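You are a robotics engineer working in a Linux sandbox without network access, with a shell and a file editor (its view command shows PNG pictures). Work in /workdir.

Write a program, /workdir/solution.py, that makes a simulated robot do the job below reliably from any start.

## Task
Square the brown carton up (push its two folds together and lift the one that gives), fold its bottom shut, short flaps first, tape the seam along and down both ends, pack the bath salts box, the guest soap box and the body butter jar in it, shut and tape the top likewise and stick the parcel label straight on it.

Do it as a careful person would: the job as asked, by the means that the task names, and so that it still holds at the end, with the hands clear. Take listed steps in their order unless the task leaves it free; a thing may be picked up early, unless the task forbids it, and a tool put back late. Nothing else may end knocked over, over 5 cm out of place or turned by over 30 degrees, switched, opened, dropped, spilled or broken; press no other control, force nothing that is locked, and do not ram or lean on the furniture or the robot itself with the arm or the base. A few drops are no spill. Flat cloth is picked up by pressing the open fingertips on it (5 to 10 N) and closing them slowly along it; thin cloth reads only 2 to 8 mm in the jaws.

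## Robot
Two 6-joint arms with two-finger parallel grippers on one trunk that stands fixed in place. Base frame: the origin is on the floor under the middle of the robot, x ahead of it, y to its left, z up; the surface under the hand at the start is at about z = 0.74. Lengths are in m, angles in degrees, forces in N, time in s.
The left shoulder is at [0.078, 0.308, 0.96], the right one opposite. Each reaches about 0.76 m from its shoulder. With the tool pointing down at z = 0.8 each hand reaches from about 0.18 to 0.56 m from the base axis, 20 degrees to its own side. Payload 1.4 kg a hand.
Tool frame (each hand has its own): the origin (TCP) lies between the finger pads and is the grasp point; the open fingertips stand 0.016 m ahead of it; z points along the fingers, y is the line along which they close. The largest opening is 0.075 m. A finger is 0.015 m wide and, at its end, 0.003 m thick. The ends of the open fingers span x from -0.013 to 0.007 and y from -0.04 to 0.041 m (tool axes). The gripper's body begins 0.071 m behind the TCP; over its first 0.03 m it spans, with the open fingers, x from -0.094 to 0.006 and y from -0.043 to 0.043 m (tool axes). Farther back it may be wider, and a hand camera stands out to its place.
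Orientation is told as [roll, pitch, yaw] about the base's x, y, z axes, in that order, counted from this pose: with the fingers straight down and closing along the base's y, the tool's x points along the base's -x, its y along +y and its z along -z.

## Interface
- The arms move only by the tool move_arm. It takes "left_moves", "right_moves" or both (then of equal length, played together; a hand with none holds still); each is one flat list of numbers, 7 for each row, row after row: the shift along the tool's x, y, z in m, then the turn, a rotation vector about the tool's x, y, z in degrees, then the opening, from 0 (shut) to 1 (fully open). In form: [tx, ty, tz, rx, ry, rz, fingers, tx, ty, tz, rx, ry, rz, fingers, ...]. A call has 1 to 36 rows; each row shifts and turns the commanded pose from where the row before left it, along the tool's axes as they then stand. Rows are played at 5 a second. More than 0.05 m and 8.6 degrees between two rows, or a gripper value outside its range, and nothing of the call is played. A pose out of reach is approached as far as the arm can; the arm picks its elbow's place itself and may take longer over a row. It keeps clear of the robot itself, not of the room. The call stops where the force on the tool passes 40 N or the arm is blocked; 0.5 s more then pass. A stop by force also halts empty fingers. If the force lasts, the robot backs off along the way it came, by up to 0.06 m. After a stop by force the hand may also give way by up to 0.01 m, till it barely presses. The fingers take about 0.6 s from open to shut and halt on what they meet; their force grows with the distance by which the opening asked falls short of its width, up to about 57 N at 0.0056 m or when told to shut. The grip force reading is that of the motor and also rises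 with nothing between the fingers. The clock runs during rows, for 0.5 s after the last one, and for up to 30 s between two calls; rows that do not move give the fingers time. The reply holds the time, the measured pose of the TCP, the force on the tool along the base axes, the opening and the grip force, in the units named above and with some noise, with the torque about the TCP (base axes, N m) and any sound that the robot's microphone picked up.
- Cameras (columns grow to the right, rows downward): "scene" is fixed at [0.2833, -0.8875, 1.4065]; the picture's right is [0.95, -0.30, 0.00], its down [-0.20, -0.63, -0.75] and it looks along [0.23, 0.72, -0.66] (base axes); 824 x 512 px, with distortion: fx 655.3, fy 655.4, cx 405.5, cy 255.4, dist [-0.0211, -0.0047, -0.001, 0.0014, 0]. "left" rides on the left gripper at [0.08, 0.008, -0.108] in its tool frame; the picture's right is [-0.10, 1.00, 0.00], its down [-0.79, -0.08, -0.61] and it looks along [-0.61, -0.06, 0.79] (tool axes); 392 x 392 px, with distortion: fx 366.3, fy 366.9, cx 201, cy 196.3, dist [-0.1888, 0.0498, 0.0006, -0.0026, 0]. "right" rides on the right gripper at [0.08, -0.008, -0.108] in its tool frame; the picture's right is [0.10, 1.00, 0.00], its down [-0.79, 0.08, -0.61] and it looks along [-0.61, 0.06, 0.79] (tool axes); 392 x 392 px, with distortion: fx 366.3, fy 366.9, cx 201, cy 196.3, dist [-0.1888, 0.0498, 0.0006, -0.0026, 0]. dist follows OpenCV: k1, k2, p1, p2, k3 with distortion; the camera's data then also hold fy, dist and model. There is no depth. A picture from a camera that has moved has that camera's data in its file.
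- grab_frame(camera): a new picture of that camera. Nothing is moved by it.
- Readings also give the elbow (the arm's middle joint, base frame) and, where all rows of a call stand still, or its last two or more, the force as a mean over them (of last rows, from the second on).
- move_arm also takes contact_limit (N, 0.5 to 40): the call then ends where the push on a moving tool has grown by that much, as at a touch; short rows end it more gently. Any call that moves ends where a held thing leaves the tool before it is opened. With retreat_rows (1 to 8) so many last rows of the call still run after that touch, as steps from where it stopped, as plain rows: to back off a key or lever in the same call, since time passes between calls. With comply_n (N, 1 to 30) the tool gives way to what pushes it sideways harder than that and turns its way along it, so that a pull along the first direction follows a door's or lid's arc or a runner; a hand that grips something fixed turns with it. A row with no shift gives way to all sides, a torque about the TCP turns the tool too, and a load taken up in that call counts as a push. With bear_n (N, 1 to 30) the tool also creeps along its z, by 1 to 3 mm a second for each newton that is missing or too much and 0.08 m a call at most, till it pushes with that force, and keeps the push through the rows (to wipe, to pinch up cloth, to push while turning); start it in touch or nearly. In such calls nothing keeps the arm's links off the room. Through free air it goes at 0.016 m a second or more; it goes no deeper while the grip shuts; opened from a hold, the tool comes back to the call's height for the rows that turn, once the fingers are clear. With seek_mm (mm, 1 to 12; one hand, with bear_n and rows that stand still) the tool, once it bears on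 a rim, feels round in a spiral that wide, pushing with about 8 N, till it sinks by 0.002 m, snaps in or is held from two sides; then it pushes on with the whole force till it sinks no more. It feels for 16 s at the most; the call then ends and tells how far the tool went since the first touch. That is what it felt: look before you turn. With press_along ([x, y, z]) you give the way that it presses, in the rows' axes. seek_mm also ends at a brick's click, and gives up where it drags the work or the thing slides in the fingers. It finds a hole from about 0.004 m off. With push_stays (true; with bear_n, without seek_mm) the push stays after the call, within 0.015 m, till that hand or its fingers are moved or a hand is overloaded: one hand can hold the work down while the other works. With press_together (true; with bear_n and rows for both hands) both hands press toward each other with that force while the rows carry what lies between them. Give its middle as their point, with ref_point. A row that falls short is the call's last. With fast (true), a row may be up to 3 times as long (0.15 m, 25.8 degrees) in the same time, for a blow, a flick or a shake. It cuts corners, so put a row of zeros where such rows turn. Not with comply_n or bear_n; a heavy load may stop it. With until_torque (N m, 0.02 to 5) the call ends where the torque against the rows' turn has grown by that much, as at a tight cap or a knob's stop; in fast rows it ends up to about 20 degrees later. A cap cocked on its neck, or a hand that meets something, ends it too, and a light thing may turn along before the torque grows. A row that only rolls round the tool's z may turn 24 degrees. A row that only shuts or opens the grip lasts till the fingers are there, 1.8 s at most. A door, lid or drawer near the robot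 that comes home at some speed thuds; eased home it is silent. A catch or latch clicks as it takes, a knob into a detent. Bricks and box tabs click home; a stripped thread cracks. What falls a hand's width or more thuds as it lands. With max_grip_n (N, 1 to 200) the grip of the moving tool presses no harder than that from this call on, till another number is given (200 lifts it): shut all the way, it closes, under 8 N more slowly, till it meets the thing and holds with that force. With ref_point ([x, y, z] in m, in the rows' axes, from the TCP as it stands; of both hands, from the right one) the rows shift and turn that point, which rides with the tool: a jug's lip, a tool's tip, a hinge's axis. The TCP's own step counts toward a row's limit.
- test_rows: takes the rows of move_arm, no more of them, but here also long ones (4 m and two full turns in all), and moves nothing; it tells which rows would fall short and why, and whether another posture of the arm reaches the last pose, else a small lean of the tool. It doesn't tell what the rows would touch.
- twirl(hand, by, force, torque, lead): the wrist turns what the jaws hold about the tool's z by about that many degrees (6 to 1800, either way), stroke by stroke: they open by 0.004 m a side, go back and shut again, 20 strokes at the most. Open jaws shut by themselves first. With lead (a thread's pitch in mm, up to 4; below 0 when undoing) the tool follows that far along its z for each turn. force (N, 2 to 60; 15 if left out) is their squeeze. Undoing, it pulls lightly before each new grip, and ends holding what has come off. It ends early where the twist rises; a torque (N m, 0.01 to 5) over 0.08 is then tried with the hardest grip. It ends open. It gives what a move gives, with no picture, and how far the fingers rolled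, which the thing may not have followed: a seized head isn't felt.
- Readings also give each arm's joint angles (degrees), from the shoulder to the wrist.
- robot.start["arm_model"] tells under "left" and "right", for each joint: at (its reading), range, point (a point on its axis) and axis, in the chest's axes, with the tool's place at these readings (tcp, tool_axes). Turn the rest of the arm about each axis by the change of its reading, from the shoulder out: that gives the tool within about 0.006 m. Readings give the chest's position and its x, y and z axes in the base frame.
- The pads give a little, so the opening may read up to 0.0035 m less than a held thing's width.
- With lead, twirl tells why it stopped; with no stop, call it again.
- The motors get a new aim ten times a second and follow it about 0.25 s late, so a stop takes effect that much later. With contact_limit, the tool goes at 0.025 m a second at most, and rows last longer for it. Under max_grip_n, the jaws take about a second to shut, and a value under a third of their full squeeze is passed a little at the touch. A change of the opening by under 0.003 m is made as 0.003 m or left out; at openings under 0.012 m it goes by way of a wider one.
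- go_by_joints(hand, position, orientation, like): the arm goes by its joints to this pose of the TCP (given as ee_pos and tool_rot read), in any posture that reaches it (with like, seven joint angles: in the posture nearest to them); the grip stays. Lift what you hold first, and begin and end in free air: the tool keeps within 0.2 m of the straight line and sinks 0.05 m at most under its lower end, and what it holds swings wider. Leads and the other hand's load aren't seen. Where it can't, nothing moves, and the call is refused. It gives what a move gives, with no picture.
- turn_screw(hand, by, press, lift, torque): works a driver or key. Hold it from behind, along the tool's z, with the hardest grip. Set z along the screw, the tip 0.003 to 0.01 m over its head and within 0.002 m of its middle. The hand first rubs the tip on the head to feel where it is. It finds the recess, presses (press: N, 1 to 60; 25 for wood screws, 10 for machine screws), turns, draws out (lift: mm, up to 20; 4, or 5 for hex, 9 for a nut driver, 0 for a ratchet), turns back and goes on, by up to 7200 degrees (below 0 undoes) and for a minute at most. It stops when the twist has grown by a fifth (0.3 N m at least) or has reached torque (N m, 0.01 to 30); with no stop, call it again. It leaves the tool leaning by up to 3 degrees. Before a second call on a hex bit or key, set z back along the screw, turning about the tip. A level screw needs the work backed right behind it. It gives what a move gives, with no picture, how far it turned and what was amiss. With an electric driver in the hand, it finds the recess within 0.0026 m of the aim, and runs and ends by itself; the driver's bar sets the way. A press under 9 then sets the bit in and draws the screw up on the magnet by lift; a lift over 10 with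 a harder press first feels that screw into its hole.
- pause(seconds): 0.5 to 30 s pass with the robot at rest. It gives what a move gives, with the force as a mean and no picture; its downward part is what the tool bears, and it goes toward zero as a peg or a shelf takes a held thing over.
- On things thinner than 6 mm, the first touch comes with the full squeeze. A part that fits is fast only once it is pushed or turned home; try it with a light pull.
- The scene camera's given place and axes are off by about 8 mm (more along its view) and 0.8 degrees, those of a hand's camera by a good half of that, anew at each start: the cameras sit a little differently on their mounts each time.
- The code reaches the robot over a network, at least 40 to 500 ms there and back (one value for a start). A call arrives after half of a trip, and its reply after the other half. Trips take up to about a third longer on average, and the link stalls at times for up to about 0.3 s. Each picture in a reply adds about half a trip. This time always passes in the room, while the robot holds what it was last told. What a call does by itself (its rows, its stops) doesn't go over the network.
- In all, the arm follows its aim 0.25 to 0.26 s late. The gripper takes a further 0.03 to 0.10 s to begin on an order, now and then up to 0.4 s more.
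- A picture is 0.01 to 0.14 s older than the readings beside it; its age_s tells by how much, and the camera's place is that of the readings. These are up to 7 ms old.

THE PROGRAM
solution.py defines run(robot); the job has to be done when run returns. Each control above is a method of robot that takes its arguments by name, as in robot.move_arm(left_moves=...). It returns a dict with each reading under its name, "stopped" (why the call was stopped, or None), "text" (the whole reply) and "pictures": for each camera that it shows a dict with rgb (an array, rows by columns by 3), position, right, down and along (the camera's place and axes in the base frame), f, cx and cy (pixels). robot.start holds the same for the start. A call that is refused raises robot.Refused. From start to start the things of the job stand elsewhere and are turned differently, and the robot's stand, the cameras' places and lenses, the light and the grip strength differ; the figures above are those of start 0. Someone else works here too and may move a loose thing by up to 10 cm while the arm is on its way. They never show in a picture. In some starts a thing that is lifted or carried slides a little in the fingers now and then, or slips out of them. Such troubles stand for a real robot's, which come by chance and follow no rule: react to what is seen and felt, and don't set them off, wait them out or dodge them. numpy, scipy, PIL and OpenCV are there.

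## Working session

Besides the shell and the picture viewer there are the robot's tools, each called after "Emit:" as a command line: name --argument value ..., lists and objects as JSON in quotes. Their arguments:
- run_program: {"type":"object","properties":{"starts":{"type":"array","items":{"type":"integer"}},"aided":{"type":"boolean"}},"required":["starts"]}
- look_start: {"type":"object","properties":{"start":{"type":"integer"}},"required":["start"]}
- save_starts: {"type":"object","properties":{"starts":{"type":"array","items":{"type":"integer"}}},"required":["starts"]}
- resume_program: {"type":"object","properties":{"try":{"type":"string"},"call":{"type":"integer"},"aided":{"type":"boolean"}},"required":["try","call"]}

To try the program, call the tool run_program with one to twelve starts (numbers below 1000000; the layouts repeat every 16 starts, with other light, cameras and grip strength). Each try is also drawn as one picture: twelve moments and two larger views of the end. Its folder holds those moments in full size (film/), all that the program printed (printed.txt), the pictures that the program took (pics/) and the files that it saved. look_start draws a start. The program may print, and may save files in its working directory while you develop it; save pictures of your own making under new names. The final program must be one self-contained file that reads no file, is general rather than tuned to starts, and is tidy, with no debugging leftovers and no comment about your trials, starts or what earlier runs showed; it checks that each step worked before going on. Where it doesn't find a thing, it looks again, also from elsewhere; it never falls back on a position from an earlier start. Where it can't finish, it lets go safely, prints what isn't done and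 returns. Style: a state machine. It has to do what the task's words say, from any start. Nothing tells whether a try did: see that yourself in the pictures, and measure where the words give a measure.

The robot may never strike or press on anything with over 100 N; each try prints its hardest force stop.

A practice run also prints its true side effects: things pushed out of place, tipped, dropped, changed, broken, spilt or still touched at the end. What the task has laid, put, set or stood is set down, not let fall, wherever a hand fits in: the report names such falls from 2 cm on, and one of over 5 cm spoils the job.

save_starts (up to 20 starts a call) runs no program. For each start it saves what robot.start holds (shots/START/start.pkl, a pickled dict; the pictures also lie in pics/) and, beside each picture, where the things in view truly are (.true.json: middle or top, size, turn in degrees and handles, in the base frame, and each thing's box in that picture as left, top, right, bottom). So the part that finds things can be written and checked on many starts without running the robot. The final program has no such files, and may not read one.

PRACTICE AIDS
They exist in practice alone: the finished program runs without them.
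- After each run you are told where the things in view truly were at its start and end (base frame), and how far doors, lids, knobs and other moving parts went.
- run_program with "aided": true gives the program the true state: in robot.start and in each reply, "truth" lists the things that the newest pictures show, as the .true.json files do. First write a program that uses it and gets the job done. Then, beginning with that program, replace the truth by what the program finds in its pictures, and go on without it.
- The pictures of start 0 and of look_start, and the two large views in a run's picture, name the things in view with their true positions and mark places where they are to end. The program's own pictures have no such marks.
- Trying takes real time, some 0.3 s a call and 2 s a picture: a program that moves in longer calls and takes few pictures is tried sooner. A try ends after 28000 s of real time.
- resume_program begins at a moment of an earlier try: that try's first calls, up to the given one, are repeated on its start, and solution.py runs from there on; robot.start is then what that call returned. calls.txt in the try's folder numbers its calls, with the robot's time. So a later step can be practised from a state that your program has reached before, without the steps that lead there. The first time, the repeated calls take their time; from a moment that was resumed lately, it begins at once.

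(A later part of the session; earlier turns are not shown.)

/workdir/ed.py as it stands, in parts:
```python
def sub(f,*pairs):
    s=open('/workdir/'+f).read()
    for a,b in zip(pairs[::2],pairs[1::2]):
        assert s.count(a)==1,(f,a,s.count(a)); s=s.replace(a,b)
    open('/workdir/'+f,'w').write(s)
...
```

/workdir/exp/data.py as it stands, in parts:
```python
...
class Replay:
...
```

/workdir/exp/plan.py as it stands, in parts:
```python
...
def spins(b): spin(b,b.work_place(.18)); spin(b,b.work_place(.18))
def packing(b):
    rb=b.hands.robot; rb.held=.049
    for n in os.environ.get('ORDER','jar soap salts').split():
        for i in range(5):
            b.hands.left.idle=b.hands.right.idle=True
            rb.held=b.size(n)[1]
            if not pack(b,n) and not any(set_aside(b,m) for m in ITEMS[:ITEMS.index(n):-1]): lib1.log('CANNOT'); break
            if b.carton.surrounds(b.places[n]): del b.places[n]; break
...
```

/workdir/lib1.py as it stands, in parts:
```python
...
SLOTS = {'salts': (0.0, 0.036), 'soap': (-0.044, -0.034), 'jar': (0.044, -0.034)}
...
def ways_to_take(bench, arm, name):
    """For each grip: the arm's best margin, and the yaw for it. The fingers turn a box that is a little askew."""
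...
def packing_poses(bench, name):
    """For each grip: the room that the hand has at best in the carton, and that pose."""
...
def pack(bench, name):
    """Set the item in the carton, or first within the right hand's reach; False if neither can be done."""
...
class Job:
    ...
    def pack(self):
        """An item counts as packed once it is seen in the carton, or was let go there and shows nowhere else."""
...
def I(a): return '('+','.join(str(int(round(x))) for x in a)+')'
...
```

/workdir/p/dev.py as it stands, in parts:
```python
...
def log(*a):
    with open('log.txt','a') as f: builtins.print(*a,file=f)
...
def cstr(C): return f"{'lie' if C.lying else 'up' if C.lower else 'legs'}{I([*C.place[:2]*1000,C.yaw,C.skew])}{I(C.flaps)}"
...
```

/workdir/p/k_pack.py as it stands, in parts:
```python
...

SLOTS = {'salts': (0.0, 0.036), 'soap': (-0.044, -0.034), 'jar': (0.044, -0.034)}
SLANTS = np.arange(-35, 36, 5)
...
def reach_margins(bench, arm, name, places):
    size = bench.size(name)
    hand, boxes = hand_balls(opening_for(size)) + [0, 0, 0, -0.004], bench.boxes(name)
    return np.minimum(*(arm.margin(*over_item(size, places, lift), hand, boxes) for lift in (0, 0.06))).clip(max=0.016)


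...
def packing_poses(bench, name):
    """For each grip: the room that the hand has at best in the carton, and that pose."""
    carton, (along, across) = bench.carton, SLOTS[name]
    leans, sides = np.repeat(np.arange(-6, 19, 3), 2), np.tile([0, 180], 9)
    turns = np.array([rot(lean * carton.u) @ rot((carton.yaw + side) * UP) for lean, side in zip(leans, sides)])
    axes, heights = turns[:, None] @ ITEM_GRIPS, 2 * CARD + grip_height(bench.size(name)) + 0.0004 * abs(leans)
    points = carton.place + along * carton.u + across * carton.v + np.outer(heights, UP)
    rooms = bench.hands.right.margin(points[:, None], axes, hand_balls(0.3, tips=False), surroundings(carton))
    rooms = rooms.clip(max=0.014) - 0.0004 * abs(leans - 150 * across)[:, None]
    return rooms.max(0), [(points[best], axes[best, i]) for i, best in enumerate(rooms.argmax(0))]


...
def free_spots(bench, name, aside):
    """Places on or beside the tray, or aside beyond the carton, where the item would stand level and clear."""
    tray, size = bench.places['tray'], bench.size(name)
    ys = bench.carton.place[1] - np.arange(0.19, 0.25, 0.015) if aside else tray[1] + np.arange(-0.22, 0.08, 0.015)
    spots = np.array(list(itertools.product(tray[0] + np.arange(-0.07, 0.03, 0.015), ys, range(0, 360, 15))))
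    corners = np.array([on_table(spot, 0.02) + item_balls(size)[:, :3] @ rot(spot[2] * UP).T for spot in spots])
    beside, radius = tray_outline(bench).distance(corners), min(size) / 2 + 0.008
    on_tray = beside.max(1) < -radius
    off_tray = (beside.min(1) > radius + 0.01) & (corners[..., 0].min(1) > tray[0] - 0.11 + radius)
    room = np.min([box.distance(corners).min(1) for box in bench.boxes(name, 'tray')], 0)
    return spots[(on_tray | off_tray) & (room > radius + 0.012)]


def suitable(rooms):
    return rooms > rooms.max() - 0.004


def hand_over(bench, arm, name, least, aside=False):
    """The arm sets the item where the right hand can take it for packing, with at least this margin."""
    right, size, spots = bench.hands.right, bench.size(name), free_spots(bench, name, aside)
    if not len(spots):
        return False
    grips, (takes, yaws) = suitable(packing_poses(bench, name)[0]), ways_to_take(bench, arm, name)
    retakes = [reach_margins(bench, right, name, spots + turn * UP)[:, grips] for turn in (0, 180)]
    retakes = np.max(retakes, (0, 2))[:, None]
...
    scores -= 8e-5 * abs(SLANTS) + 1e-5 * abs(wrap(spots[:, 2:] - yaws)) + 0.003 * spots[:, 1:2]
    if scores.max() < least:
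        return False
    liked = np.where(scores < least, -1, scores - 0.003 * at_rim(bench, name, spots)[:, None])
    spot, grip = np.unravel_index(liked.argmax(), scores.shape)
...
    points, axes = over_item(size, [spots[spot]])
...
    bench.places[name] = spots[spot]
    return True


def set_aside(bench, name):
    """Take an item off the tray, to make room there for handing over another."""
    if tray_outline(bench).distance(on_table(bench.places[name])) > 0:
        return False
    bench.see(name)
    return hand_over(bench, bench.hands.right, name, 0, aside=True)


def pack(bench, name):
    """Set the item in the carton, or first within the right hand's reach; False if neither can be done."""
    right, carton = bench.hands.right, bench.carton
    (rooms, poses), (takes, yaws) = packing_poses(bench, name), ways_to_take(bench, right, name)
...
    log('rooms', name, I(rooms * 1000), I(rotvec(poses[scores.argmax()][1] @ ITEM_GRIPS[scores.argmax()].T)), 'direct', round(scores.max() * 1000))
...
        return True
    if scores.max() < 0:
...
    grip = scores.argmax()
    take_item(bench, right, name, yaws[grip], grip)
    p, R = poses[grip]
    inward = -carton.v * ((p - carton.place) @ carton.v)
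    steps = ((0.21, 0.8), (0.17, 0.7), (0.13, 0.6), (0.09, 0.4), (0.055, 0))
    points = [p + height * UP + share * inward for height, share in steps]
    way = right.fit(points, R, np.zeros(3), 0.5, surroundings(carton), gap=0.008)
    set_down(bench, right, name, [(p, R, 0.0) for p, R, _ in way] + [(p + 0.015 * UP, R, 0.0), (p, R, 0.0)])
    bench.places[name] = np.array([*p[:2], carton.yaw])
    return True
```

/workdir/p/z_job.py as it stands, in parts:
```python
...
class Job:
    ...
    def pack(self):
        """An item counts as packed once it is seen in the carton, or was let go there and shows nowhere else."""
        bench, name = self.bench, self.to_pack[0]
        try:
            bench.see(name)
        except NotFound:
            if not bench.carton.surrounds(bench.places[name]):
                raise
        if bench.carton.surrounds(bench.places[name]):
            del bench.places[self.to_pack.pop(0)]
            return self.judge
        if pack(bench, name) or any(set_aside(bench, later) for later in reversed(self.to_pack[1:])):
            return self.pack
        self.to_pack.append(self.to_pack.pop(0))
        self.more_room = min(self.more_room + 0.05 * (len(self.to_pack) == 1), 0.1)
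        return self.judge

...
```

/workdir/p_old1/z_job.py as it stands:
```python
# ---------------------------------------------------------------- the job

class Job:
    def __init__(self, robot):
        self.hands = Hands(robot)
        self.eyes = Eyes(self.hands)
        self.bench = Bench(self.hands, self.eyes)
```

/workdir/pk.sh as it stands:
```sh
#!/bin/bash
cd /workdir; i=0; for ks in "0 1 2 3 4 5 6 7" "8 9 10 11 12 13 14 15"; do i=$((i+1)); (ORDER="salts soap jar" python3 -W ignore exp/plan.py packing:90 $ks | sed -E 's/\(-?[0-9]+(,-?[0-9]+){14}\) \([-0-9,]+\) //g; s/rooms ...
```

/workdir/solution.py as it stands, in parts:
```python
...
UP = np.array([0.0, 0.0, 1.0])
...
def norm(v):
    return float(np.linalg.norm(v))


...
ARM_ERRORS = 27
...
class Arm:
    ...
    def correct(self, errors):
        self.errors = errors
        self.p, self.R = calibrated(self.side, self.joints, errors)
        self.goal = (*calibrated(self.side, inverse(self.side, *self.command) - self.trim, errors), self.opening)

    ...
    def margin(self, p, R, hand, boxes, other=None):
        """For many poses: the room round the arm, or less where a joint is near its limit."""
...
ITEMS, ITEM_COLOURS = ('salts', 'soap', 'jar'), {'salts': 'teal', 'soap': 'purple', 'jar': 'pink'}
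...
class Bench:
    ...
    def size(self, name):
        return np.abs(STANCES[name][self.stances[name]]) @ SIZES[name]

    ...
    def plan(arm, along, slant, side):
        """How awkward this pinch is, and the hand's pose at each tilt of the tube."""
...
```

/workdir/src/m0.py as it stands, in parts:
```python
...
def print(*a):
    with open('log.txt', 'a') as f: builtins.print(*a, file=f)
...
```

```bash
cd /workdir && cat > exp/d107b.py <<'EOF'
from data import *
for d,m in (('129_start107','0524'),('129_start110',None),('129_start109',None)):
    R=Replay('/workdir/runs/'+d); f=sorted(glob.glob(f'/workdir/runs/{d}/mark_*-pack.pkl'))[0]
    job=R.job(f); b=job.bench; print(d,cstr(b.carton))
    for name,alongs in (('salts',(-.04,-.02,0,.02,.04)),('soap',(-.065,-.044)),('jar',(.044,.07))):
        keep=SLOTS[name]
        for a in alongs:
            lib1.SLOTS[name]=(a,keep[1]); print(' ',name,a,I(packing_poses(b,name)[0]*1000))
        lib1.SLOTS[name]=keep
        print('  takes right',I(ways_to_take(b,job.hands.right,name)[0]*1000))
EOF
cd exp; python3 -W ignore d107b.py
```

```text
129_start107 up(466,-230,-90,90)(1,-1,-1,-1)
  salts -0.04 (-9,-4,1,8,2,-4,-9,-14,-22,-13,-3,-2,-5,-9,-16)
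  salts -0.02 (-27,-23,-17,-10,-3,4,7,2,-4,5,2,-3,-14,-24,-32)
  salts 0 (-47,-43,-37,-30,-22,-13,-5,3,9,3,-9,-21,-30,-43,-55)
  salts 0.02 (-28,-23,-17,-11,-4,3,7,2,-4,5,-2,-16,-27,-38,-49)
  salts 0.04 (-10,-5,-1,6,1,-4,-10,-14,-22,-13,-3,-2,-9,-19,-28)
  takes right (14,14,-56,-200,-334,-449,-314,-198,-141,-138,-136,-136,-136,-137,-140)
  soap -0.065 (10,1,-7,-15,-22,-28,-34,-39,-41,-34,-23,-10,3,6,5)
  soap -0.044 (-4,1,7,6,-1,-7,-13,-21,-26,-14,-2,8,7,2,-8)
  takes right (-343,-476,-616,-762,-912,-1041,-889,-740,-597,-460,-330,-221,-186,-163,-145)
  jar 0.044 (-4,1,7,6,-1,-7,-13,-19,-26,-14,-2,8,0,-13,-24)
  jar 0.07 (5,-4,-12,-20,-27,-33,-39,-44,-36,-29,-24,-15,-2,6,5)
  takes right (15,15,-58,-206,-345,-466,-324,-208,-145,-99,-70,-51,11,12,12)
129_start110 up(475,-228,-89,90)(0,0,0,-2)
  salts -0.04 (-9,-4,1,8,2,-4,-9,-14,-22,-13,-3,-2,-5,-9,-16)
  salts -0.02 (-28,-23,-17,-10,-3,4,7,2,-4,5,2,-3,-14,-24,-33)
  salts 0 (-48,-43,-37,-30,-22,-13,-5,3,9,3,-9,-21,-31,-44,-55)
  salts 0.02 (-28,-23,-17,-11,-4,3,7,2,-4,5,-1,-15,-26,-37,-48)
  salts 0.04 (-10,-5,-1,6,1,-4,-10,-14,-22,-13,-3,-2,-8,-18,-28)
  takes right (-7,-135,-234,-337,-442,-534,-428,-324,-224,-130,-84,-72,-53,-52,-19)
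  soap -0.065 (10,1,-7,-15,-22,-28,-34,-39,-41,-34,-23,-10,3,6,5)
  soap -0.044 (-4,1,7,6,-1,-7,-13,-21,-26,-14,-2,8,7,2,-8)
  takes right (10,10,10,8,-139,-234,-138,-82,-54,0,3,3,-1,-2,-10)
  jar 0.044 (-4,1,7,6,-1,-7,-13,-18,-26,-14,-2,8,1,-12,-23)
  jar 0.07 (5,-4,-12,-20,-27,-33,-39,-44,-36,-29,-24,-15,-2,6,5)
  takes right (15,15,15,15,15,15,16,16,15,15,14,13,8,9,9)
129_start109 up(479,-286,-90,89)(-1,1,2,0)
  salts -0.04 (-10,-5,1,6,1,-5,-10,-15,-22,-13,-3,-3,-6,-10,-20)
  salts -0.02 (-27,-22,-17,-10,-3,4,7,2,-5,5,1,-6,-18,-28,-38)
  salts 0 (-47,-42,-37,-30,-22,-13,-5,3,9,3,-10,-25,-37,-49,-61)
  salts 0.02 (-28,-23,-17,-10,-4,4,7,2,-4,5,1,-10,-22,-32,-43)
  salts 0.04 (-10,-5,0,6,1,-4,-10,-14,-22,-13,-3,-3,-6,-14,-24)
  takes right (-70,-164,-248,-334,-424,-501,-411,-324,-241,-163,-76,-71,9,-3,-11)
  soap -0.065 (9,1,-7,-15,-22,-28,-34,-40,-41,-34,-23,-10,3,6,5)
  soap -0.044 (-4,1,7,6,-1,-7,-13,-19,-26,-14,-2,8,7,-1,-13)
  takes right (10,10,10,10,9,-116,2,9,9,8,8,7,2,-2,-2)
  jar 0.044 (-3,1,7,6,-1,-8,-14,-19,-26,-15,-2,8,7,-6,-17)
  jar 0.07 (4,-4,-12,-20,-27,-34,-40,-44,-36,-29,-24,-15,-2,6,5)
  takes right (15,15,15,15,15,15,16,16,15,15,14,14,12,3,0)
```

```bash
cd /workdir && cat > /tmp/e.py <<'EOF'
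from ed import *
sub('p/k_pack.py',
"SLOTS = {'salts': (0.0, 0.036), 'soap': (-0.044, -0.034), 'jar': (0.044, -0.034)}",
"""SLOTS = {'salts': (np.linspace(-0.04, 0.04, 9), 0.034), 'soap': (np.linspace(-0.064, -0.044, 3), -0.034),
         'jar': (np.linspace(0.044, 0.074, 4), -0.034)}""",
"""    carton, (along, across) = bench.carton, SLOTS[name]
    leans, sides = np.repeat(np.arange(-6, 19, 3), 2), np.tile([0, 180], 9)
""","""    carton, (alongs, across) = bench.carton, SLOTS[name]
    alongs, leans, sides = np.array(list(itertools.product(alongs, range(-6, 19, 3), (0, 180)))).T
""",
"    points = carton.place + along * carton.u + across * carton.v + np.outer(heights, UP)",
"    points = carton.place + np.outer(alongs, carton.u) + across * carton.v + np.outer(heights, UP)",
"    return spots[(on_tray | off_tray) & (room > radius + 0.012)]",
"""    elsewhere = np.linalg.norm((spots - bench.places[name])[:, :2], axis=1) > 0.02
    return spots[(on_tray | off_tray) & (room > radius + 0.012) & elsewhere]""",
"""    right, size, spots = bench.hands.right, bench.size(name), free_spots(bench, name, aside)
    if not len(spots):
        return False
    grips, (takes, yaws) = suitable(packing_poses(bench, name)[0]), ways_to_take(bench, arm, name)
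    retakes = [reach_margins(bench, right, name, spots + turn * UP)[:, grips] for turn in (0, 180)]
    retakes = np.max(retakes, (0, 2))[:, None]
""","""    right, size, (takes, yaws) = bench.hands.right, bench.size(name), ways_to_take(bench, arm, name)
    if takes.max() < least or not len(spots := free_spots(bench, name, aside)):
        return False
    retakes = [[reach_margins(bench, right, name, spots + [miss, miss, turn]) for miss in (0, 0.007)]
               for turn in (0, 180)]
    retakes = np.min(retakes, 1)[..., suitable(packing_poses(bench, name)[0])].max((0, 2))[:, None]
""",
'''def set_aside(bench, name):''','''def set_aside(bench, name, least):''',
"return hand_over(bench, bench.hands.right, name, 0, aside=True)","return hand_over(bench, bench.hands.right, name, least, aside=True)",
'''def pack(bench, name):
    """Set the item in the carton, or first within the right hand's reach; False if neither can be done."""
    right, carton = bench.hands.right, bench.carton
''','''def pack(bench, name, least):
    """Set the item in the carton, or first within the right hand's reach; False if neither has the least margin."""
    left, right, carton = bench.hands.left, bench.hands.right, bench.carton
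''',
"""    if scores.max() < 0.005 and hand_over(bench, bench.hands.left, name, max(0, scores.max() + 0.004)):
        return True
    if scores.max() < 0:
        return hand_over(bench, right, name, 0.003)
""","""    if scores.max() < least:
        ways = ((right, False), (right, True), (left, False))
        return any(hand_over(bench, arm, name, least + 0.003, aside) for arm, aside in ways)
""")
sub('p/z_job.py',
"""        if pack(bench, name) or any(set_aside(bench, later) for later in reversed(self.to_pack[1:])):
            return self.pack
""","""        for least in (0.004, 0):
            if pack(bench, name, least) or any(set_aside(bench, later, least) for later in self.to_pack[:0:-1]):
                return self.pack
""")
sub('exp/plan.py',
"if not pack(b,n) and not any(set_aside(b,m) for m in ITEMS[:ITEMS.index(n):-1]): lib1.log('CANNOT'); break",
"""if not any(pack(b,n,l) or any(set_aside(b,m,l) for m in ITEMS[:ITEMS.index(n):-1]) for l in (.004,0)): lib1.log('CANNOT'); break
            for m in b.places:
                if m in ITEMS and m in b.homes and not np.allclose(b.places[m],b.homes[m]): b.places[m]=b.homes[m]=b.places[m]+NOISE*rng.normal(size=3)*[.003,.003,2]""",
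"def packing(b):\n","""NOISE=float(os.environ.get('NOISE',0))
def packing(b):
    rng=np.random.default_rng(int(NOISE*1000+b.carton.place[0]*1e4+b.homes['gun'][2]*7+b.homes['tray'][1]*1e3))
    for a in (b.hands.left,b.hands.right): e=np.zeros(ARM_ERRORS); e[:6]=NOISE*.75*rng.normal(size=6); a.correct(e)
    d=NOISE*rng.normal(size=3)*[.006,.006,0]
    for m in (*ITEMS,'tray'): b.places[m]=b.homes[m]=b.places[m]+d
""")
EOF
PYTHONPATH=. python3 /tmp/e.py && ./mk.sh "TROUBLES=7" && cp final_v1.py solution.py && ./pk.sh; NOISE=1 ./pk.sh
```

```text
 0 up(465,-230,- salts -193 right jar (420,-465,150) -5 18 18 at_rim jar True salts -193 left salts (510,5,195) -30 12 12 [ True] at_rim salts True salts 13 at_rim salts True soap 10 jar 16 10s
 1 up(465,-230,- salts -151 right jar (420,-465,150) 0 19 19 salts -151 left salts (510,10,30) 5 13 11 salts 13 soap 10 jar 16 11s
 2 up(465,-230,- salts -321 right jar (420,-465,135) 0 19 19 salts -321 left salts (465,45,195) 0 11 11 [ True] salts 13 at_rim salts True soap 10 jar 16 11s
 3 up(450,-230,- salts 4 soap -127 left soap (428,49,210) 0 11 11 soap 10 jar 15 6s
 4 up(450,-230,- salts -265 left salts (400,-10,180) 0 16 16 salts 16 soap 10 jar 15 6s
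 5 up(465,-230,- salts -321 right jar (420,-465,135) 0 19 19 salts -321 left salts (465,45,195) 0 11 11 [ True] salts 13 at_rim salts True soap 10 jar 16 11s
 6 up(450,-230,- salts 3 right salts (335,-465,255) -25 15 15 salts 16 soap 10 jar 15 10s
 7 up(450,-230,- salts -78 right salts (372,-465,180) -35 15 15 salts 16 soap 10 jar 15 8s
 8 up(475,-230,- salts -437 right jar (430,-465,135) 0 19 19 salts -437 right soap (520,-450,255) -35 8 8 salts -437 left salts (460,60,225) 0 15 15 at_rim salts True salts 13 soap 14 jar 16 13s
 9 up(450,-280,- salts 12 soap 10 jar 15 5s
 10 up(450,-230,- salts -265 left salts (400,-10,180) 0 16 16 salts 16 soap 10 jar 15 6s
 11 up(466,-230,- salts -143 right salts (451,-465,195) -30 15 15 salts 15 soap -170 left soap (451,64,195) 0 11 11 soap 10 jar 15 9s
 12 up(450,-280,- salts 12 soap 10 jar 15 4s
 13 up(484,-294,- salts -120 right jar (439,-529,165) 0 19 19 salts -120 left salts (514,-64,165) -35 9 9 [ True] salts 13 at_rim salts True soap 10 jar 16 10s
 14 up(465,-230,- salts -151 right jar (420,-465,150) 0 19 19 salts -151 left salts (510,10,30) 5 13 11 salts 13 soap 10 jar 16 11s
 15 up(465,-230,- salts -151 right jar (420,-465,150) 0 19 19 salts -151 left salts (510,10,30) 5 13 11 salts 13 soap 10 jar 16 11s
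 0 #17lroom-4 up(465,-230,- salts -137 right jar (412,-465,165) 0 18 18 at_rim jar True salts -137 left salts (502,-3,195) -25 12 12 [ True] at_rim salts True salts 13 at_rim salts True soap 10 jar 16 11s
 1 up(465,-230,- salts -128 right jar (413,-465,165) 0 18 18 salts -128 left salts (503,4,195) -25 13 12 salts 13 soap 10 jar 16 11s
 2 up(465,-230,- salts -364 right jar (426,-465,135) 0 19 19 salts -364 left salts (471,48,195) 0 11 11 [ True] salts 12 soap 10 jar 16 11s
 3 up(450,-230,- salts 13 soap -97 left soap (420,50,210) 0 11 11 soap 10 jar 15 6s
 4 up(450,-230,- salts -346 left salts (416,-24,210) 0 16 16 salts 16 soap 9 jar 15 6s
 5 up(465,-230,- salts -364 right jar (426,-465,135) 0 19 19 salts -364 left salts (471,48,195) 0 11 11 [ True] salts 12 soap 10 jar 16 11s
 6 up(450,-230,- salts -1 right salts (336,-465,255) -25 15 15 salts 16 soap 10 jar 15 10s
 7 up(450,-230,- salts -66 right salts (369,-465,180) -35 15 15 salts 16 soap 10 jar 15 8s
 8 #16lroom-7 #17lroom-1 #20lroom-3 #21lroom-4 #22lroom-10 #23lroom-11 up(475,-230,- salts -412 right jar (428,-465,135) 0 19 19 salts -412 left salts (473,43,195) 0 8 8 [ True] at_rim salts True salts 13 at_rim salts True soap 10 jar 16 11s
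 9 up(450,-280,- salts 12 soap 10 jar 15 5s
 10 up(450,-230,- salts -316 left salts (404,-3,165) 0 16 16 salts 16 soap 9 jar 15 7s
 11 up(466,-230,- salts -156 right salts (454,-465,195) -30 15 15 salts 15 soap -182 left soap (484,57,195) -5 11 11 soap 10 jar 15 8s
 12 up(450,-280,- salts 11 soap 10 jar 15 5s
 13 up(484,-294,- salts -154 right salts (502,-529,60) 25 8 8 salts 16 soap 10 jar 15 7s
 14 up(465,-230,- salts -128 right jar (413,-465,165) 0 18 18 salts -128 left salts (503,4,195) -25 13 12 salts 13 soap 10 jar 16 11s
 15 up(465,-230,- salts -128 right jar (413,-465,165) 0 18 18 salts -128 left salts (503,4,195) -25 13 12 salts 13 soap 10 jar 16 11s
```

```bash
cd /workdir && ls && cmp solution.py final_v1.py && echo same_as_v1; cat mk.sh; cat fin.sh; wc -l p/*.py
```

```text
__pycache__
b.sh
chk.py
crop.py
dry.py
dry1.py
ed.py
exp
fin.sh
final_v1.py
fork.sh
hl.sh
last.sh
ld.py
lg.sh
lib0.py
lib1.py
mk.sh
mont.py
p
p_old1
p_old2
p_v1
pc.py
pics
pk.sh
roll.sh
runs
seg.sh
shots
sm.sh
solution.py
src
st.sh
start0
tools.py
tv.sh
v
same_as_v1
#!/bin/bash
# mk.sh [-m "mark1.pkl mark2.pkl"] extra files : dev build of solution.py from p/[a-z]_*.py
cd /workdir; H="MARK=None"
if [ "$1" = -m ]; then H="MARK='$(python3 -c "
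import pickle,sys
M=[pickle.load(open(f,'rb')) for f in sys.argv[1:]]; print(*[(f.split('/')[-2],m['n']) for f,m in zip(sys.argv[1:],M)],file=sys.stderr); print(pickle.dumps(M).hex())" $2)'"; shift; shift; fi
cat p/[a-z]_*.py p/dev.py > lib1.py
(cat lib1.py; echo "$H"; echo "$*") > solution.py; python3 -m py_compile solution.py
#!/bin/bash
# final build: the sources without the log lines
cd /workdir; (cat p/0_head.txt; cat p/[a-z]_*.py) | grep -vE "^ +log\(" > ${1:-solution.py}; python3 -m py_compile ${1:-solution.py}
    74 p/a_geometry.py
   186 p/b_kinematics.py
   260 p/c_motion.py
   258 p/d_vision.py
   137 p/dev.py
   215 p/e_things.py
   227 p/f_eyes.py
   182 p/g_survey.py
   183 p/h_square.py
   233 p/i_flaps.py
   228 p/j_tape.py
   182 p/k_pack.py
   128 p/l_label.py
   236 p/z_job.py
  2729 total
```

```bash
cd /workdir && cat p/k_pack.py
```

```text
# ---------------------------------------------------------------- packing

SLOTS = {'salts': (np.linspace(-0.04, 0.04, 9), 0.034), 'soap': (np.linspace(-0.064, -0.044, 3), -0.034),
         'jar': (np.linspace(0.044, 0.074, 4), -0.034)}
SLANTS = np.arange(-35, 36, 5)
ITEM_GRIPS = np.array([aim([sind(slant), 0, -cosd(slant)], x=[1, 0, 0]) for slant in SLANTS])


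def grip_height(size):
    return size[2] / 2 + 0.008


def item_balls(size):
    """Balls that fill an item, in its own axes from the grip point; the first is its middle."""
    (length, width, height), radius = size, min(size) / 2
    return np.array([(x * (length / 2 - radius), y * (width / 2 - radius), radius - height / 2 - 0.008, radius)
                     for x, y in ((0, 0), (1, 1), (1, -1), (-1, 1), (-1, -1))])


def over_item(size, places, lift=0.0):
    """For each of the item's places: the hand's place, and its axes for each grip."""
    points = np.array([on_table(place, TRAY_FLOOR - TABLE + grip_height(size) + lift) for place in places])
    return points[:, None], np.array([rot(place[2] * UP) for place in places])[:, None] @ ITEM_GRIPS


def opening_for(size):
    return min(1.0, (size[1] + 0.025) / 0.075)


def reach_margins(bench, arm, name, places):
    size = bench.size(name)
    hand, boxes = hand_balls(opening_for(size)) + [0, 0, 0, -0.004], bench.boxes(name)
    return np.minimum(*(arm.margin(*over_item(size, places, lift), hand, boxes) for lift in (0, 0.06))).clip(max=0.016)


def ways_to_take(bench, arm, name):
    """For each grip: the arm's best margin, and the yaw for it. The fingers turn a box that is a little askew."""
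    turns = np.arange(0, 360, 6)
    askew = np.abs(wrap(turns, 180)) * (name != 'jar' or bench.stances[name] == 2)
    places = bench.places[name] + turns[askew < 15, None] * UP
    margins = reach_margins(bench, arm, name, places) - 0.0003 * askew[askew < 15, None]
    axes = np.array([rot(yaw * UP) @ ITEM_GRIPS[0] for yaw in places[:, 2]])
    rolls = inverse(arm.side, on_table(places[0]), axes)[:, 5]
    return margins.max(0), places[(margins - 1e-6 * np.abs(rolls)[:, None]).argmax(0), 2]


def surroundings(carton):
    """All that lies outside the open carton's walls and flaps."""
    return [Box(middle + 0.048 * axes[:, 1] + FLAP / 2 * UP, axes, [0.2, 0.05, (depth + FLAP) / 2])
            for middle, axes, _, depth in map(carton.wall, range(4))]


def packing_poses(bench, name):
    """For each grip: the room that the hand has at best in the carton, and that pose."""
    carton, (alongs, across) = bench.carton, SLOTS[name]
    alongs, leans, sides = np.array(list(itertools.product(alongs, range(-6, 19, 3), (0, 180)))).T
    turns = np.array([rot(lean * carton.u) @ rot((carton.yaw + side) * UP) for lean, side in zip(leans, sides)])
    axes, heights = turns[:, None] @ ITEM_GRIPS, 2 * CARD + grip_height(bench.size(name)) + 0.0004 * abs(leans)
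    points = carton.place + np.outer(alongs, carton.u) + across * carton.v + np.outer(heights, UP)
    rooms = bench.hands.right.margin(points[:, None], axes, hand_balls(0.3, tips=False), surroundings(carton))
    rooms = rooms.clip(max=0.014) - 0.0004 * abs(leans - 150 * across)[:, None]
    return rooms.max(0), [(points[best], axes[best, i]) for i, best in enumerate(rooms.argmax(0))]


def tray_outline(bench):
    tray = bench.places['tray']
    return Box(on_table(tray), tray[2], [0.1025, 0.1025, 1])


def at_rim(bench, name, places):
    """For each of the item's places: whether the tray's rim may come between it and a finger."""
    aside = np.array([[-1], [1]]) * (bench.size(name)[1] / 2 + 0.008)
    gaps = np.array([on_table(place) + aside * heading(place[2] + 90) for place in places])
    return np.abs(tray_outline(bench).distance(gaps)).min(1) < 0.015


def check_grip(bench, arm, name):
    if abs(arm.width - bench.size(name)[1] + 0.002) > 0.006:
        bench.fallen.add(name)
        raise Slipped('the ' + name + ' is not between the fingers')


def take_item(bench, arm, name, yaw, grip):
    hands, size, places = bench.hands, bench.size(name), [(*bench.places[name][:2], yaw)]
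    points, axes = over_item(size, places, 0.005 * at_rim(bench, name, places)[0])
    log('at_rim', name, at_rim(bench, name, places)[0])
    pose = (points[0, 0], axes[0, grip], opening_for(size))
    hands.travel(arm, [raised(pose, 0.06), raised(pose, 0.04)], bench.boxes())
    hands.settle(arm)
    bench.confirm(name, arm)
    hands.go(arm, pose, step=0.012)
    hands.go(arm, (None, None, 0.0), max_grip_n=20)
    log('width', arm.width)
    check_grip(bench, arm, name)
    balls = item_balls(size)
    arm.load, arm.weight = np.column_stack([balls[:, :3] @ ITEM_GRIPS[grip], balls[:, 3]]), 1.5
    arm.holds = (name, bench.places.pop(name), arm.goal)
    hands.go(arm, raised(arm.goal, 0.06), step=0.015)
    check_grip(bench, arm, name)


def set_down(bench, arm, name, way):
    """Lower the item along the way, let go, and come back."""
    hands, opening = bench.hands, (bench.size(name)[1] + 0.01) / 0.075
    hands.travel(arm, way[:1], bench.boxes())
    hands.go(arm, way[1:-1], step=0.02)
    hands.settle(arm)
    hands.go(arm, raised(way[-1], -0.004), step=0.008)
    arm.load, arm.weight, arm.holds = arm.load[:0], 0.0, None
    back = [(p, R, opening) for p, R, _ in way[::-1]]
    hands.go(arm, back[:1] * 2 + back, step=0.02, max_grip_n=200)


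def free_spots(bench, name, aside):
    """Places on or beside the tray, or aside beyond the carton, where the item would stand level and clear."""
    tray, size = bench.places['tray'], bench.size(name)
    ys = bench.carton.place[1] - np.arange(0.19, 0.25, 0.015) if aside else tray[1] + np.arange(-0.22, 0.08, 0.015)
    spots = np.array(list(itertools.product(tray[0] + np.arange(-0.07, 0.03, 0.015), ys, range(0, 360, 15))))
    corners = np.array([on_table(spot, 0.02) + item_balls(size)[:, :3] @ rot(spot[2] * UP).T for spot in spots])
    beside, radius = tray_outline(bench).distance(corners), min(size) / 2 + 0.008
    on_tray = beside.max(1) < -radius
    off_tray = (beside.min(1) > radius + 0.01) & (corners[..., 0].min(1) > tray[0] - 0.11 + radius)
    room = np.min([box.distance(corners).min(1) for box in bench.boxes(name, 'tray')], 0)
    elsewhere = np.linalg.norm((spots - bench.places[name])[:, :2], axis=1) > 0.02
    return spots[(on_tray | off_tray) & (room > radius + 0.012) & elsewhere]


def suitable(rooms):
    return rooms > rooms.max() - 0.004


def hand_over(bench, arm, name, least, aside=False):
    """The arm sets the item where the right hand can take it for packing, with at least this margin."""
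    right, size, (takes, yaws) = bench.hands.right, bench.size(name), ways_to_take(bench, arm, name)
    if takes.max() < least or not len(spots := free_spots(bench, name, aside)):
        return False
    retakes = [[reach_margins(bench, right, name, spots + [miss, miss, turn]) for miss in (0, 0.007)]
               for turn in (0, 180)]
    retakes = np.min(retakes, 1)[..., suitable(packing_poses(bench, name)[0])].max((0, 2))[:, None]
    scores = np.minimum(np.minimum(takes, reach_margins(bench, arm, name, spots)), retakes) + 0.1 * retakes
    scores -= 8e-5 * abs(SLANTS) + 1e-5 * abs(wrap(spots[:, 2:] - yaws)) + 0.003 * spots[:, 1:2]
    if scores.max() < least:
        return False
    liked = np.where(scores < least, -1, scores - 0.003 * at_rim(bench, name, spots)[:, None])
    spot, grip = np.unravel_index(liked.argmax(), scores.shape)
    log('relay', arm.name, name, I(spots[spot] * [1000, 1000, 1]), SLANTS[grip], round(scores.max() * 1000), round(scores[spot, grip] * 1000), at_rim(bench, name, spots[[spot]]))
    take_item(bench, arm, name, yaws[grip], grip)
    points, axes = over_item(size, [spots[spot]])
    set_down(bench, arm, name, [(points[0, 0] + height * UP, axes[0, grip], 0.0) for height in (0.06, 0.015, 0)])
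    bench.places[name] = spots[spot]
    return True


def set_aside(bench, name, least):
    """Take an item off the tray, to make room there for handing over another."""
    if tray_outline(bench).distance(on_table(bench.places[name])) > 0:
        return False
    bench.see(name)
    return hand_over(bench, bench.hands.right, name, least, aside=True)


def pack(bench, name, least):
    """Set the item in the carton, or first within the right hand's reach; False if neither has the least margin."""
    left, right, carton = bench.hands.left, bench.hands.right, bench.carton
    (rooms, poses), (takes, yaws) = packing_poses(bench, name), ways_to_take(bench, right, name)
    scores = np.where(suitable(rooms), takes + 0.5 * (rooms - rooms.max()), -1)
    log('rooms', name, I(rooms * 1000), I(rotvec(poses[scores.argmax()][1] @ ITEM_GRIPS[scores.argmax()].T)), 'direct', round(scores.max() * 1000))
    if scores.max() < least:
        ways = ((right, False), (right, True), (left, False))
        return any(hand_over(bench, arm, name, least + 0.003, aside) for arm, aside in ways)
    grip = scores.argmax()
    take_item(bench, right, name, yaws[grip], grip)
    p, R = poses[grip]
    inward = -carton.v * ((p - carton.place) @ carton.v)
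    steps = ((0.21, 0.8), (0.17, 0.7), (0.13, 0.6), (0.09, 0.4), (0.055, 0))
    points = [p + height * UP + share * inward for height, share in steps]
    way = right.fit(points, R, np.zeros(3), 0.5, surroundings(carton), gap=0.008)
    set_down(bench, right, name, [(p, R, 0.0) for p, R, _ in way] + [(p + 0.015 * UP, R, 0.0), (p, R, 0.0)])
    bench.places[name] = np.array([*p[:2], carton.yaw])
    return True
```

```bash
cd /workdir && cat p/z_job.py
```

```text
# ---------------------------------------------------------------- the job

PATIENCE = 12
TASKS = {'bottom': 'shutting and taping the bottom', 'top': 'shutting and taping the top',
         'gun': 'putting the tape gun back', 'label': 'sticking the label on'}


class Job:
    """A state machine. Each state does one step; `judge` then looks at what came of it and chooses the next."""

    def __init__(self, robot):
        self.hands = Hands(robot)
        self.eyes = Eyes(self.hands)
        self.bench = Bench(self.hands, self.eyes)
        self.arms = (self.hands.left, self.hands.right)
        self.to_pack = list(ITEMS)
        self.undone = list(TASKS)
        self.gun_touched, self.last_step, self.goal, self.more_room = False, None, None, 0.0
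        self.begun = self.spun = None  # the side last seen with a strip on it, and the one spun round since
        self.tries = collections.Counter()

    def run(self, state):
        while state:
            attempt = (state.__name__, len(self.undone), len(self.to_pack))
            self.tries[attempt] += 1
            if state != self.judge and self.tries[attempt] > PATIENCE:
                state = self.give_up
            if state not in (self.judge, self.recover, self.shift):
                self.last_step = state
            try:
                state = state()
            except Exception as trouble:
                print(state.__name__ + ':', trouble)
                state = None if state == self.give_up else self.recover

    def survey(self):
        self.bench.survey()
        return self.square

    def judge(self):
        for arm in self.arms:
            arm.idle = True
        carton = self.bench.see_carton()
        if carton.lying:
            return self.turn_over if carton.lower else self.square if carton.skew < 72 else self.stand
        if carton.lower and self.to_pack:
            return self.shift if self.misplaced(self.packing_place(), 0.04, 12) else self.pack
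        if carton.shut:
            return self.judge_tape(carton)
        near_flap, right_flap, far_flap, left_flap = carton.flaps
        if self.misplaced(self.bench.work_place(0.155), 0.02 if far_flap < 30 else 0.04, 8):
            return self.shift
        if far_flap < 30:
            if min(left_flap, right_flap) >= 42:
                return self.far_flap
            crooked = max(near_flap, far_flap) > (1 if self.last_step == self.short_flaps else 4)
            return self.spread if crooked and self.last_step != self.spread else self.short_flaps
        return self.near_flap if near_flap < 30 else self.tape

    def judge_tape(self, carton):
        """Each strip covers the right end and over half of the seam; the carton is spun round for the second."""
        bench, half = self.bench, dots(np.linspace(0.006, 0.114, 13), [0], 0.003)
        side = 'top' if carton.lower else 'bottom'
        if abs(wrap(carton.yaw + 90, 180)) > 35:
            self.spun = self.begun
            return self.spin
        if self.misplaced(bench.work_place(0.18), 0.07, 12):
            return self.shift
        views = bench.views + ([] if tape_share(bench.views, carton, END_TAPE) > 0.8 else bench.see_right_end())
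        log('TAPED', *(round(tape_share(views, carton, points), 2) for points in (half, half * [-1, 1, 1], END_TAPE)))
        if tape_share(views, carton, half) < 0.95 or tape_share(views, carton, END_TAPE) < 0.8:
            return self.tape
        self.begun = side
        if self.spun != side or tape_share(views, carton, half * [-1, 1, 1]) < 0.6:
            return self.spin
        if side in self.undone:
            self.undone.remove(side)
        return self.turn_over if side == 'bottom' else self.return_gun if 'gun' in self.undone else self.label

    def misplaced(self, place, distance, angle):
        self.goal, carton = place, self.bench.carton
        return norm(carton.place[:2] - place) > distance or abs(wrap(carton.yaw + 90, 180)) > angle

    def packing_place(self):
        return self.bench.work_place(max(0.18, self.bench.work_place(0)[1] + 0.23) + self.more_room)

    def square(self):
        square_up(self.bench)
        return self.judge

    def stand(self):
        stand_up(self.bench)
        return self.judge

    def shift(self):
        carton = self.bench.carton
        (shift if carton.lower or carton.flaps[0] > 30 else drag)(self.bench, self.goal)
        return self.judge

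    def spread(self):
        for flap in (2, 0):
            if self.bench.carton.flaps[flap] > 1:
                spread(self.bench, flap)
        return self.judge

    def short_flaps(self):
        crease_short_flaps(self.bench)
        return self.judge

    def far_flap(self):
        fold_far_flap(self.bench)
        return self.judge

    def near_flap(self):
        turn_flat(self.bench, 0)
        return self.judge

    def tape(self):
        bench = self.bench
        bench.see('gun')
        if not self.gun_touched:
            bench.homes['gun'], self.gun_touched = bench.places['gun'], True
        if not gun_is_ready(bench):
            move_gun(bench, gun_rest(bench))
            return self.tape
        pick_gun(bench, gun_grip(True))
        bring_gun(bench)
        lay_strip(bench, roller_aside(bench, hold_shut(bench)))
        let_go(bench)
        put_gun(bench, gun_rest(bench))
        return self.judge

    def spin(self):
        spin(self.bench, self.bench.work_place(0.18))
        return self.judge

    def turn_over(self):
        turn_over(self.bench, self.packing_place())
        return self.judge

    def pack(self):
        """An item counts as packed once it is seen in the carton, or was let go there and shows nowhere else."""
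        bench, name = self.bench, self.to_pack[0]
        try:
            bench.see(name)
        except NotFound:
            if not bench.carton.surrounds(bench.places[name]):
                raise
        if bench.carton.surrounds(bench.places[name]):
            del bench.places[self.to_pack.pop(0)]
            return self.judge
        for least in (0.004, 0):
            if pack(bench, name, least) or any(set_aside(bench, later, least) for later in self.to_pack[:0:-1]):
                return self.pack
        self.to_pack.append(self.to_pack.pop(0))
        self.more_room = min(self.more_room + 0.05 * (len(self.to_pack) == 1), 0.1)
        return self.judge

    def return_gun(self):
        bench = self.bench
        bench.see('gun')
        miss, stance = bench.places['gun'] - bench.homes['gun'], bench.stances['gun']
        if norm(miss[:2]) < 0.02 and abs(wrap(miss[2])) < 10 and not stance:
            self.undone.remove('gun')
            return self.judge
        place = move_gun(bench, bench.homes['gun'])
        if not stance:
            bench.homes['gun'] = place
        return self.return_gun

    def label(self):
        if not self.hands.left.holds:
            self.bench.see('label')
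            take_label(self.bench)
        lay_label(self.bench)
        return self.press_label

    def press_label(self):
        for arm in self.arms:
            arm.idle = True
        self.bench.see_carton()
        press_label(self.bench)
        return self.check_label

    def check_label(self):
        self.bench.see_carton()
        if abs(label_askew(self.bench)) > 5:
            return self.give_up
        self.undone.remove('label')
        return self.finish

    def finish(self):
        for arm in self.arms:
            self.hands.park(arm, self.bench.boxes())

    def give_up(self):
        """Lower what is still held till it touches, let go and get clear."""
        tasks = [TASKS[task] for task in self.undone] + ['packing the ' + name for name in self.to_pack]
        print('Not done:', ', '.join(tasks))
        for arm in self.arms:
            if arm.holds:
                arm.restart()
                with contextlib.suppress(Trouble):
                    self.hands.go(arm, arm.backed((TABLE - arm.tip()[2]) * UP), step=0.01, contact_limit=12)
            if not arm.idle:
                self.hands.draw_back(arm, TABLE + 0.3)
        self.finish()

    def recover(self):
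        """Put back what the hands still hold, and draw them back."""
        bench = self.bench
        for arm in self.arms:
            if arm.holds and arm.holds[0] != 'label' and not self.hands.still_holds(arm):
                name, place = arm.holds[:2]
                bench.places[name], arm.holds = np.array([*arm.p[:2], place[2]]), None
                bench.fallen.add(name)
            if not arm.holds and not arm.idle:
                self.hands.draw_back(arm, bench.carton.rim[2] + 0.11 if bench.carton else TABLE)
        for arm in self.arms:
            if arm.holds:
                name, place, *pose = arm.holds
                arm.restart()
                self.hands.go(arm, arm.backed(0.02 * UP, 0.1 * UP), step=0.02)
                if name == 'gun':
                    put_gun(bench, place, STANCES[name][bench.stances[name]])
                elif name == 'label':
                    return self.label
                else:
                    bench.places[name] = place
                    set_down(bench, arm, name, [raised(pose[0], height) for height in (0.06, 0.015, 0)])
        return self.judge if bench.carton else self.survey


def run(robot):
    job = Job(robot)
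    job.run(job.survey)
```

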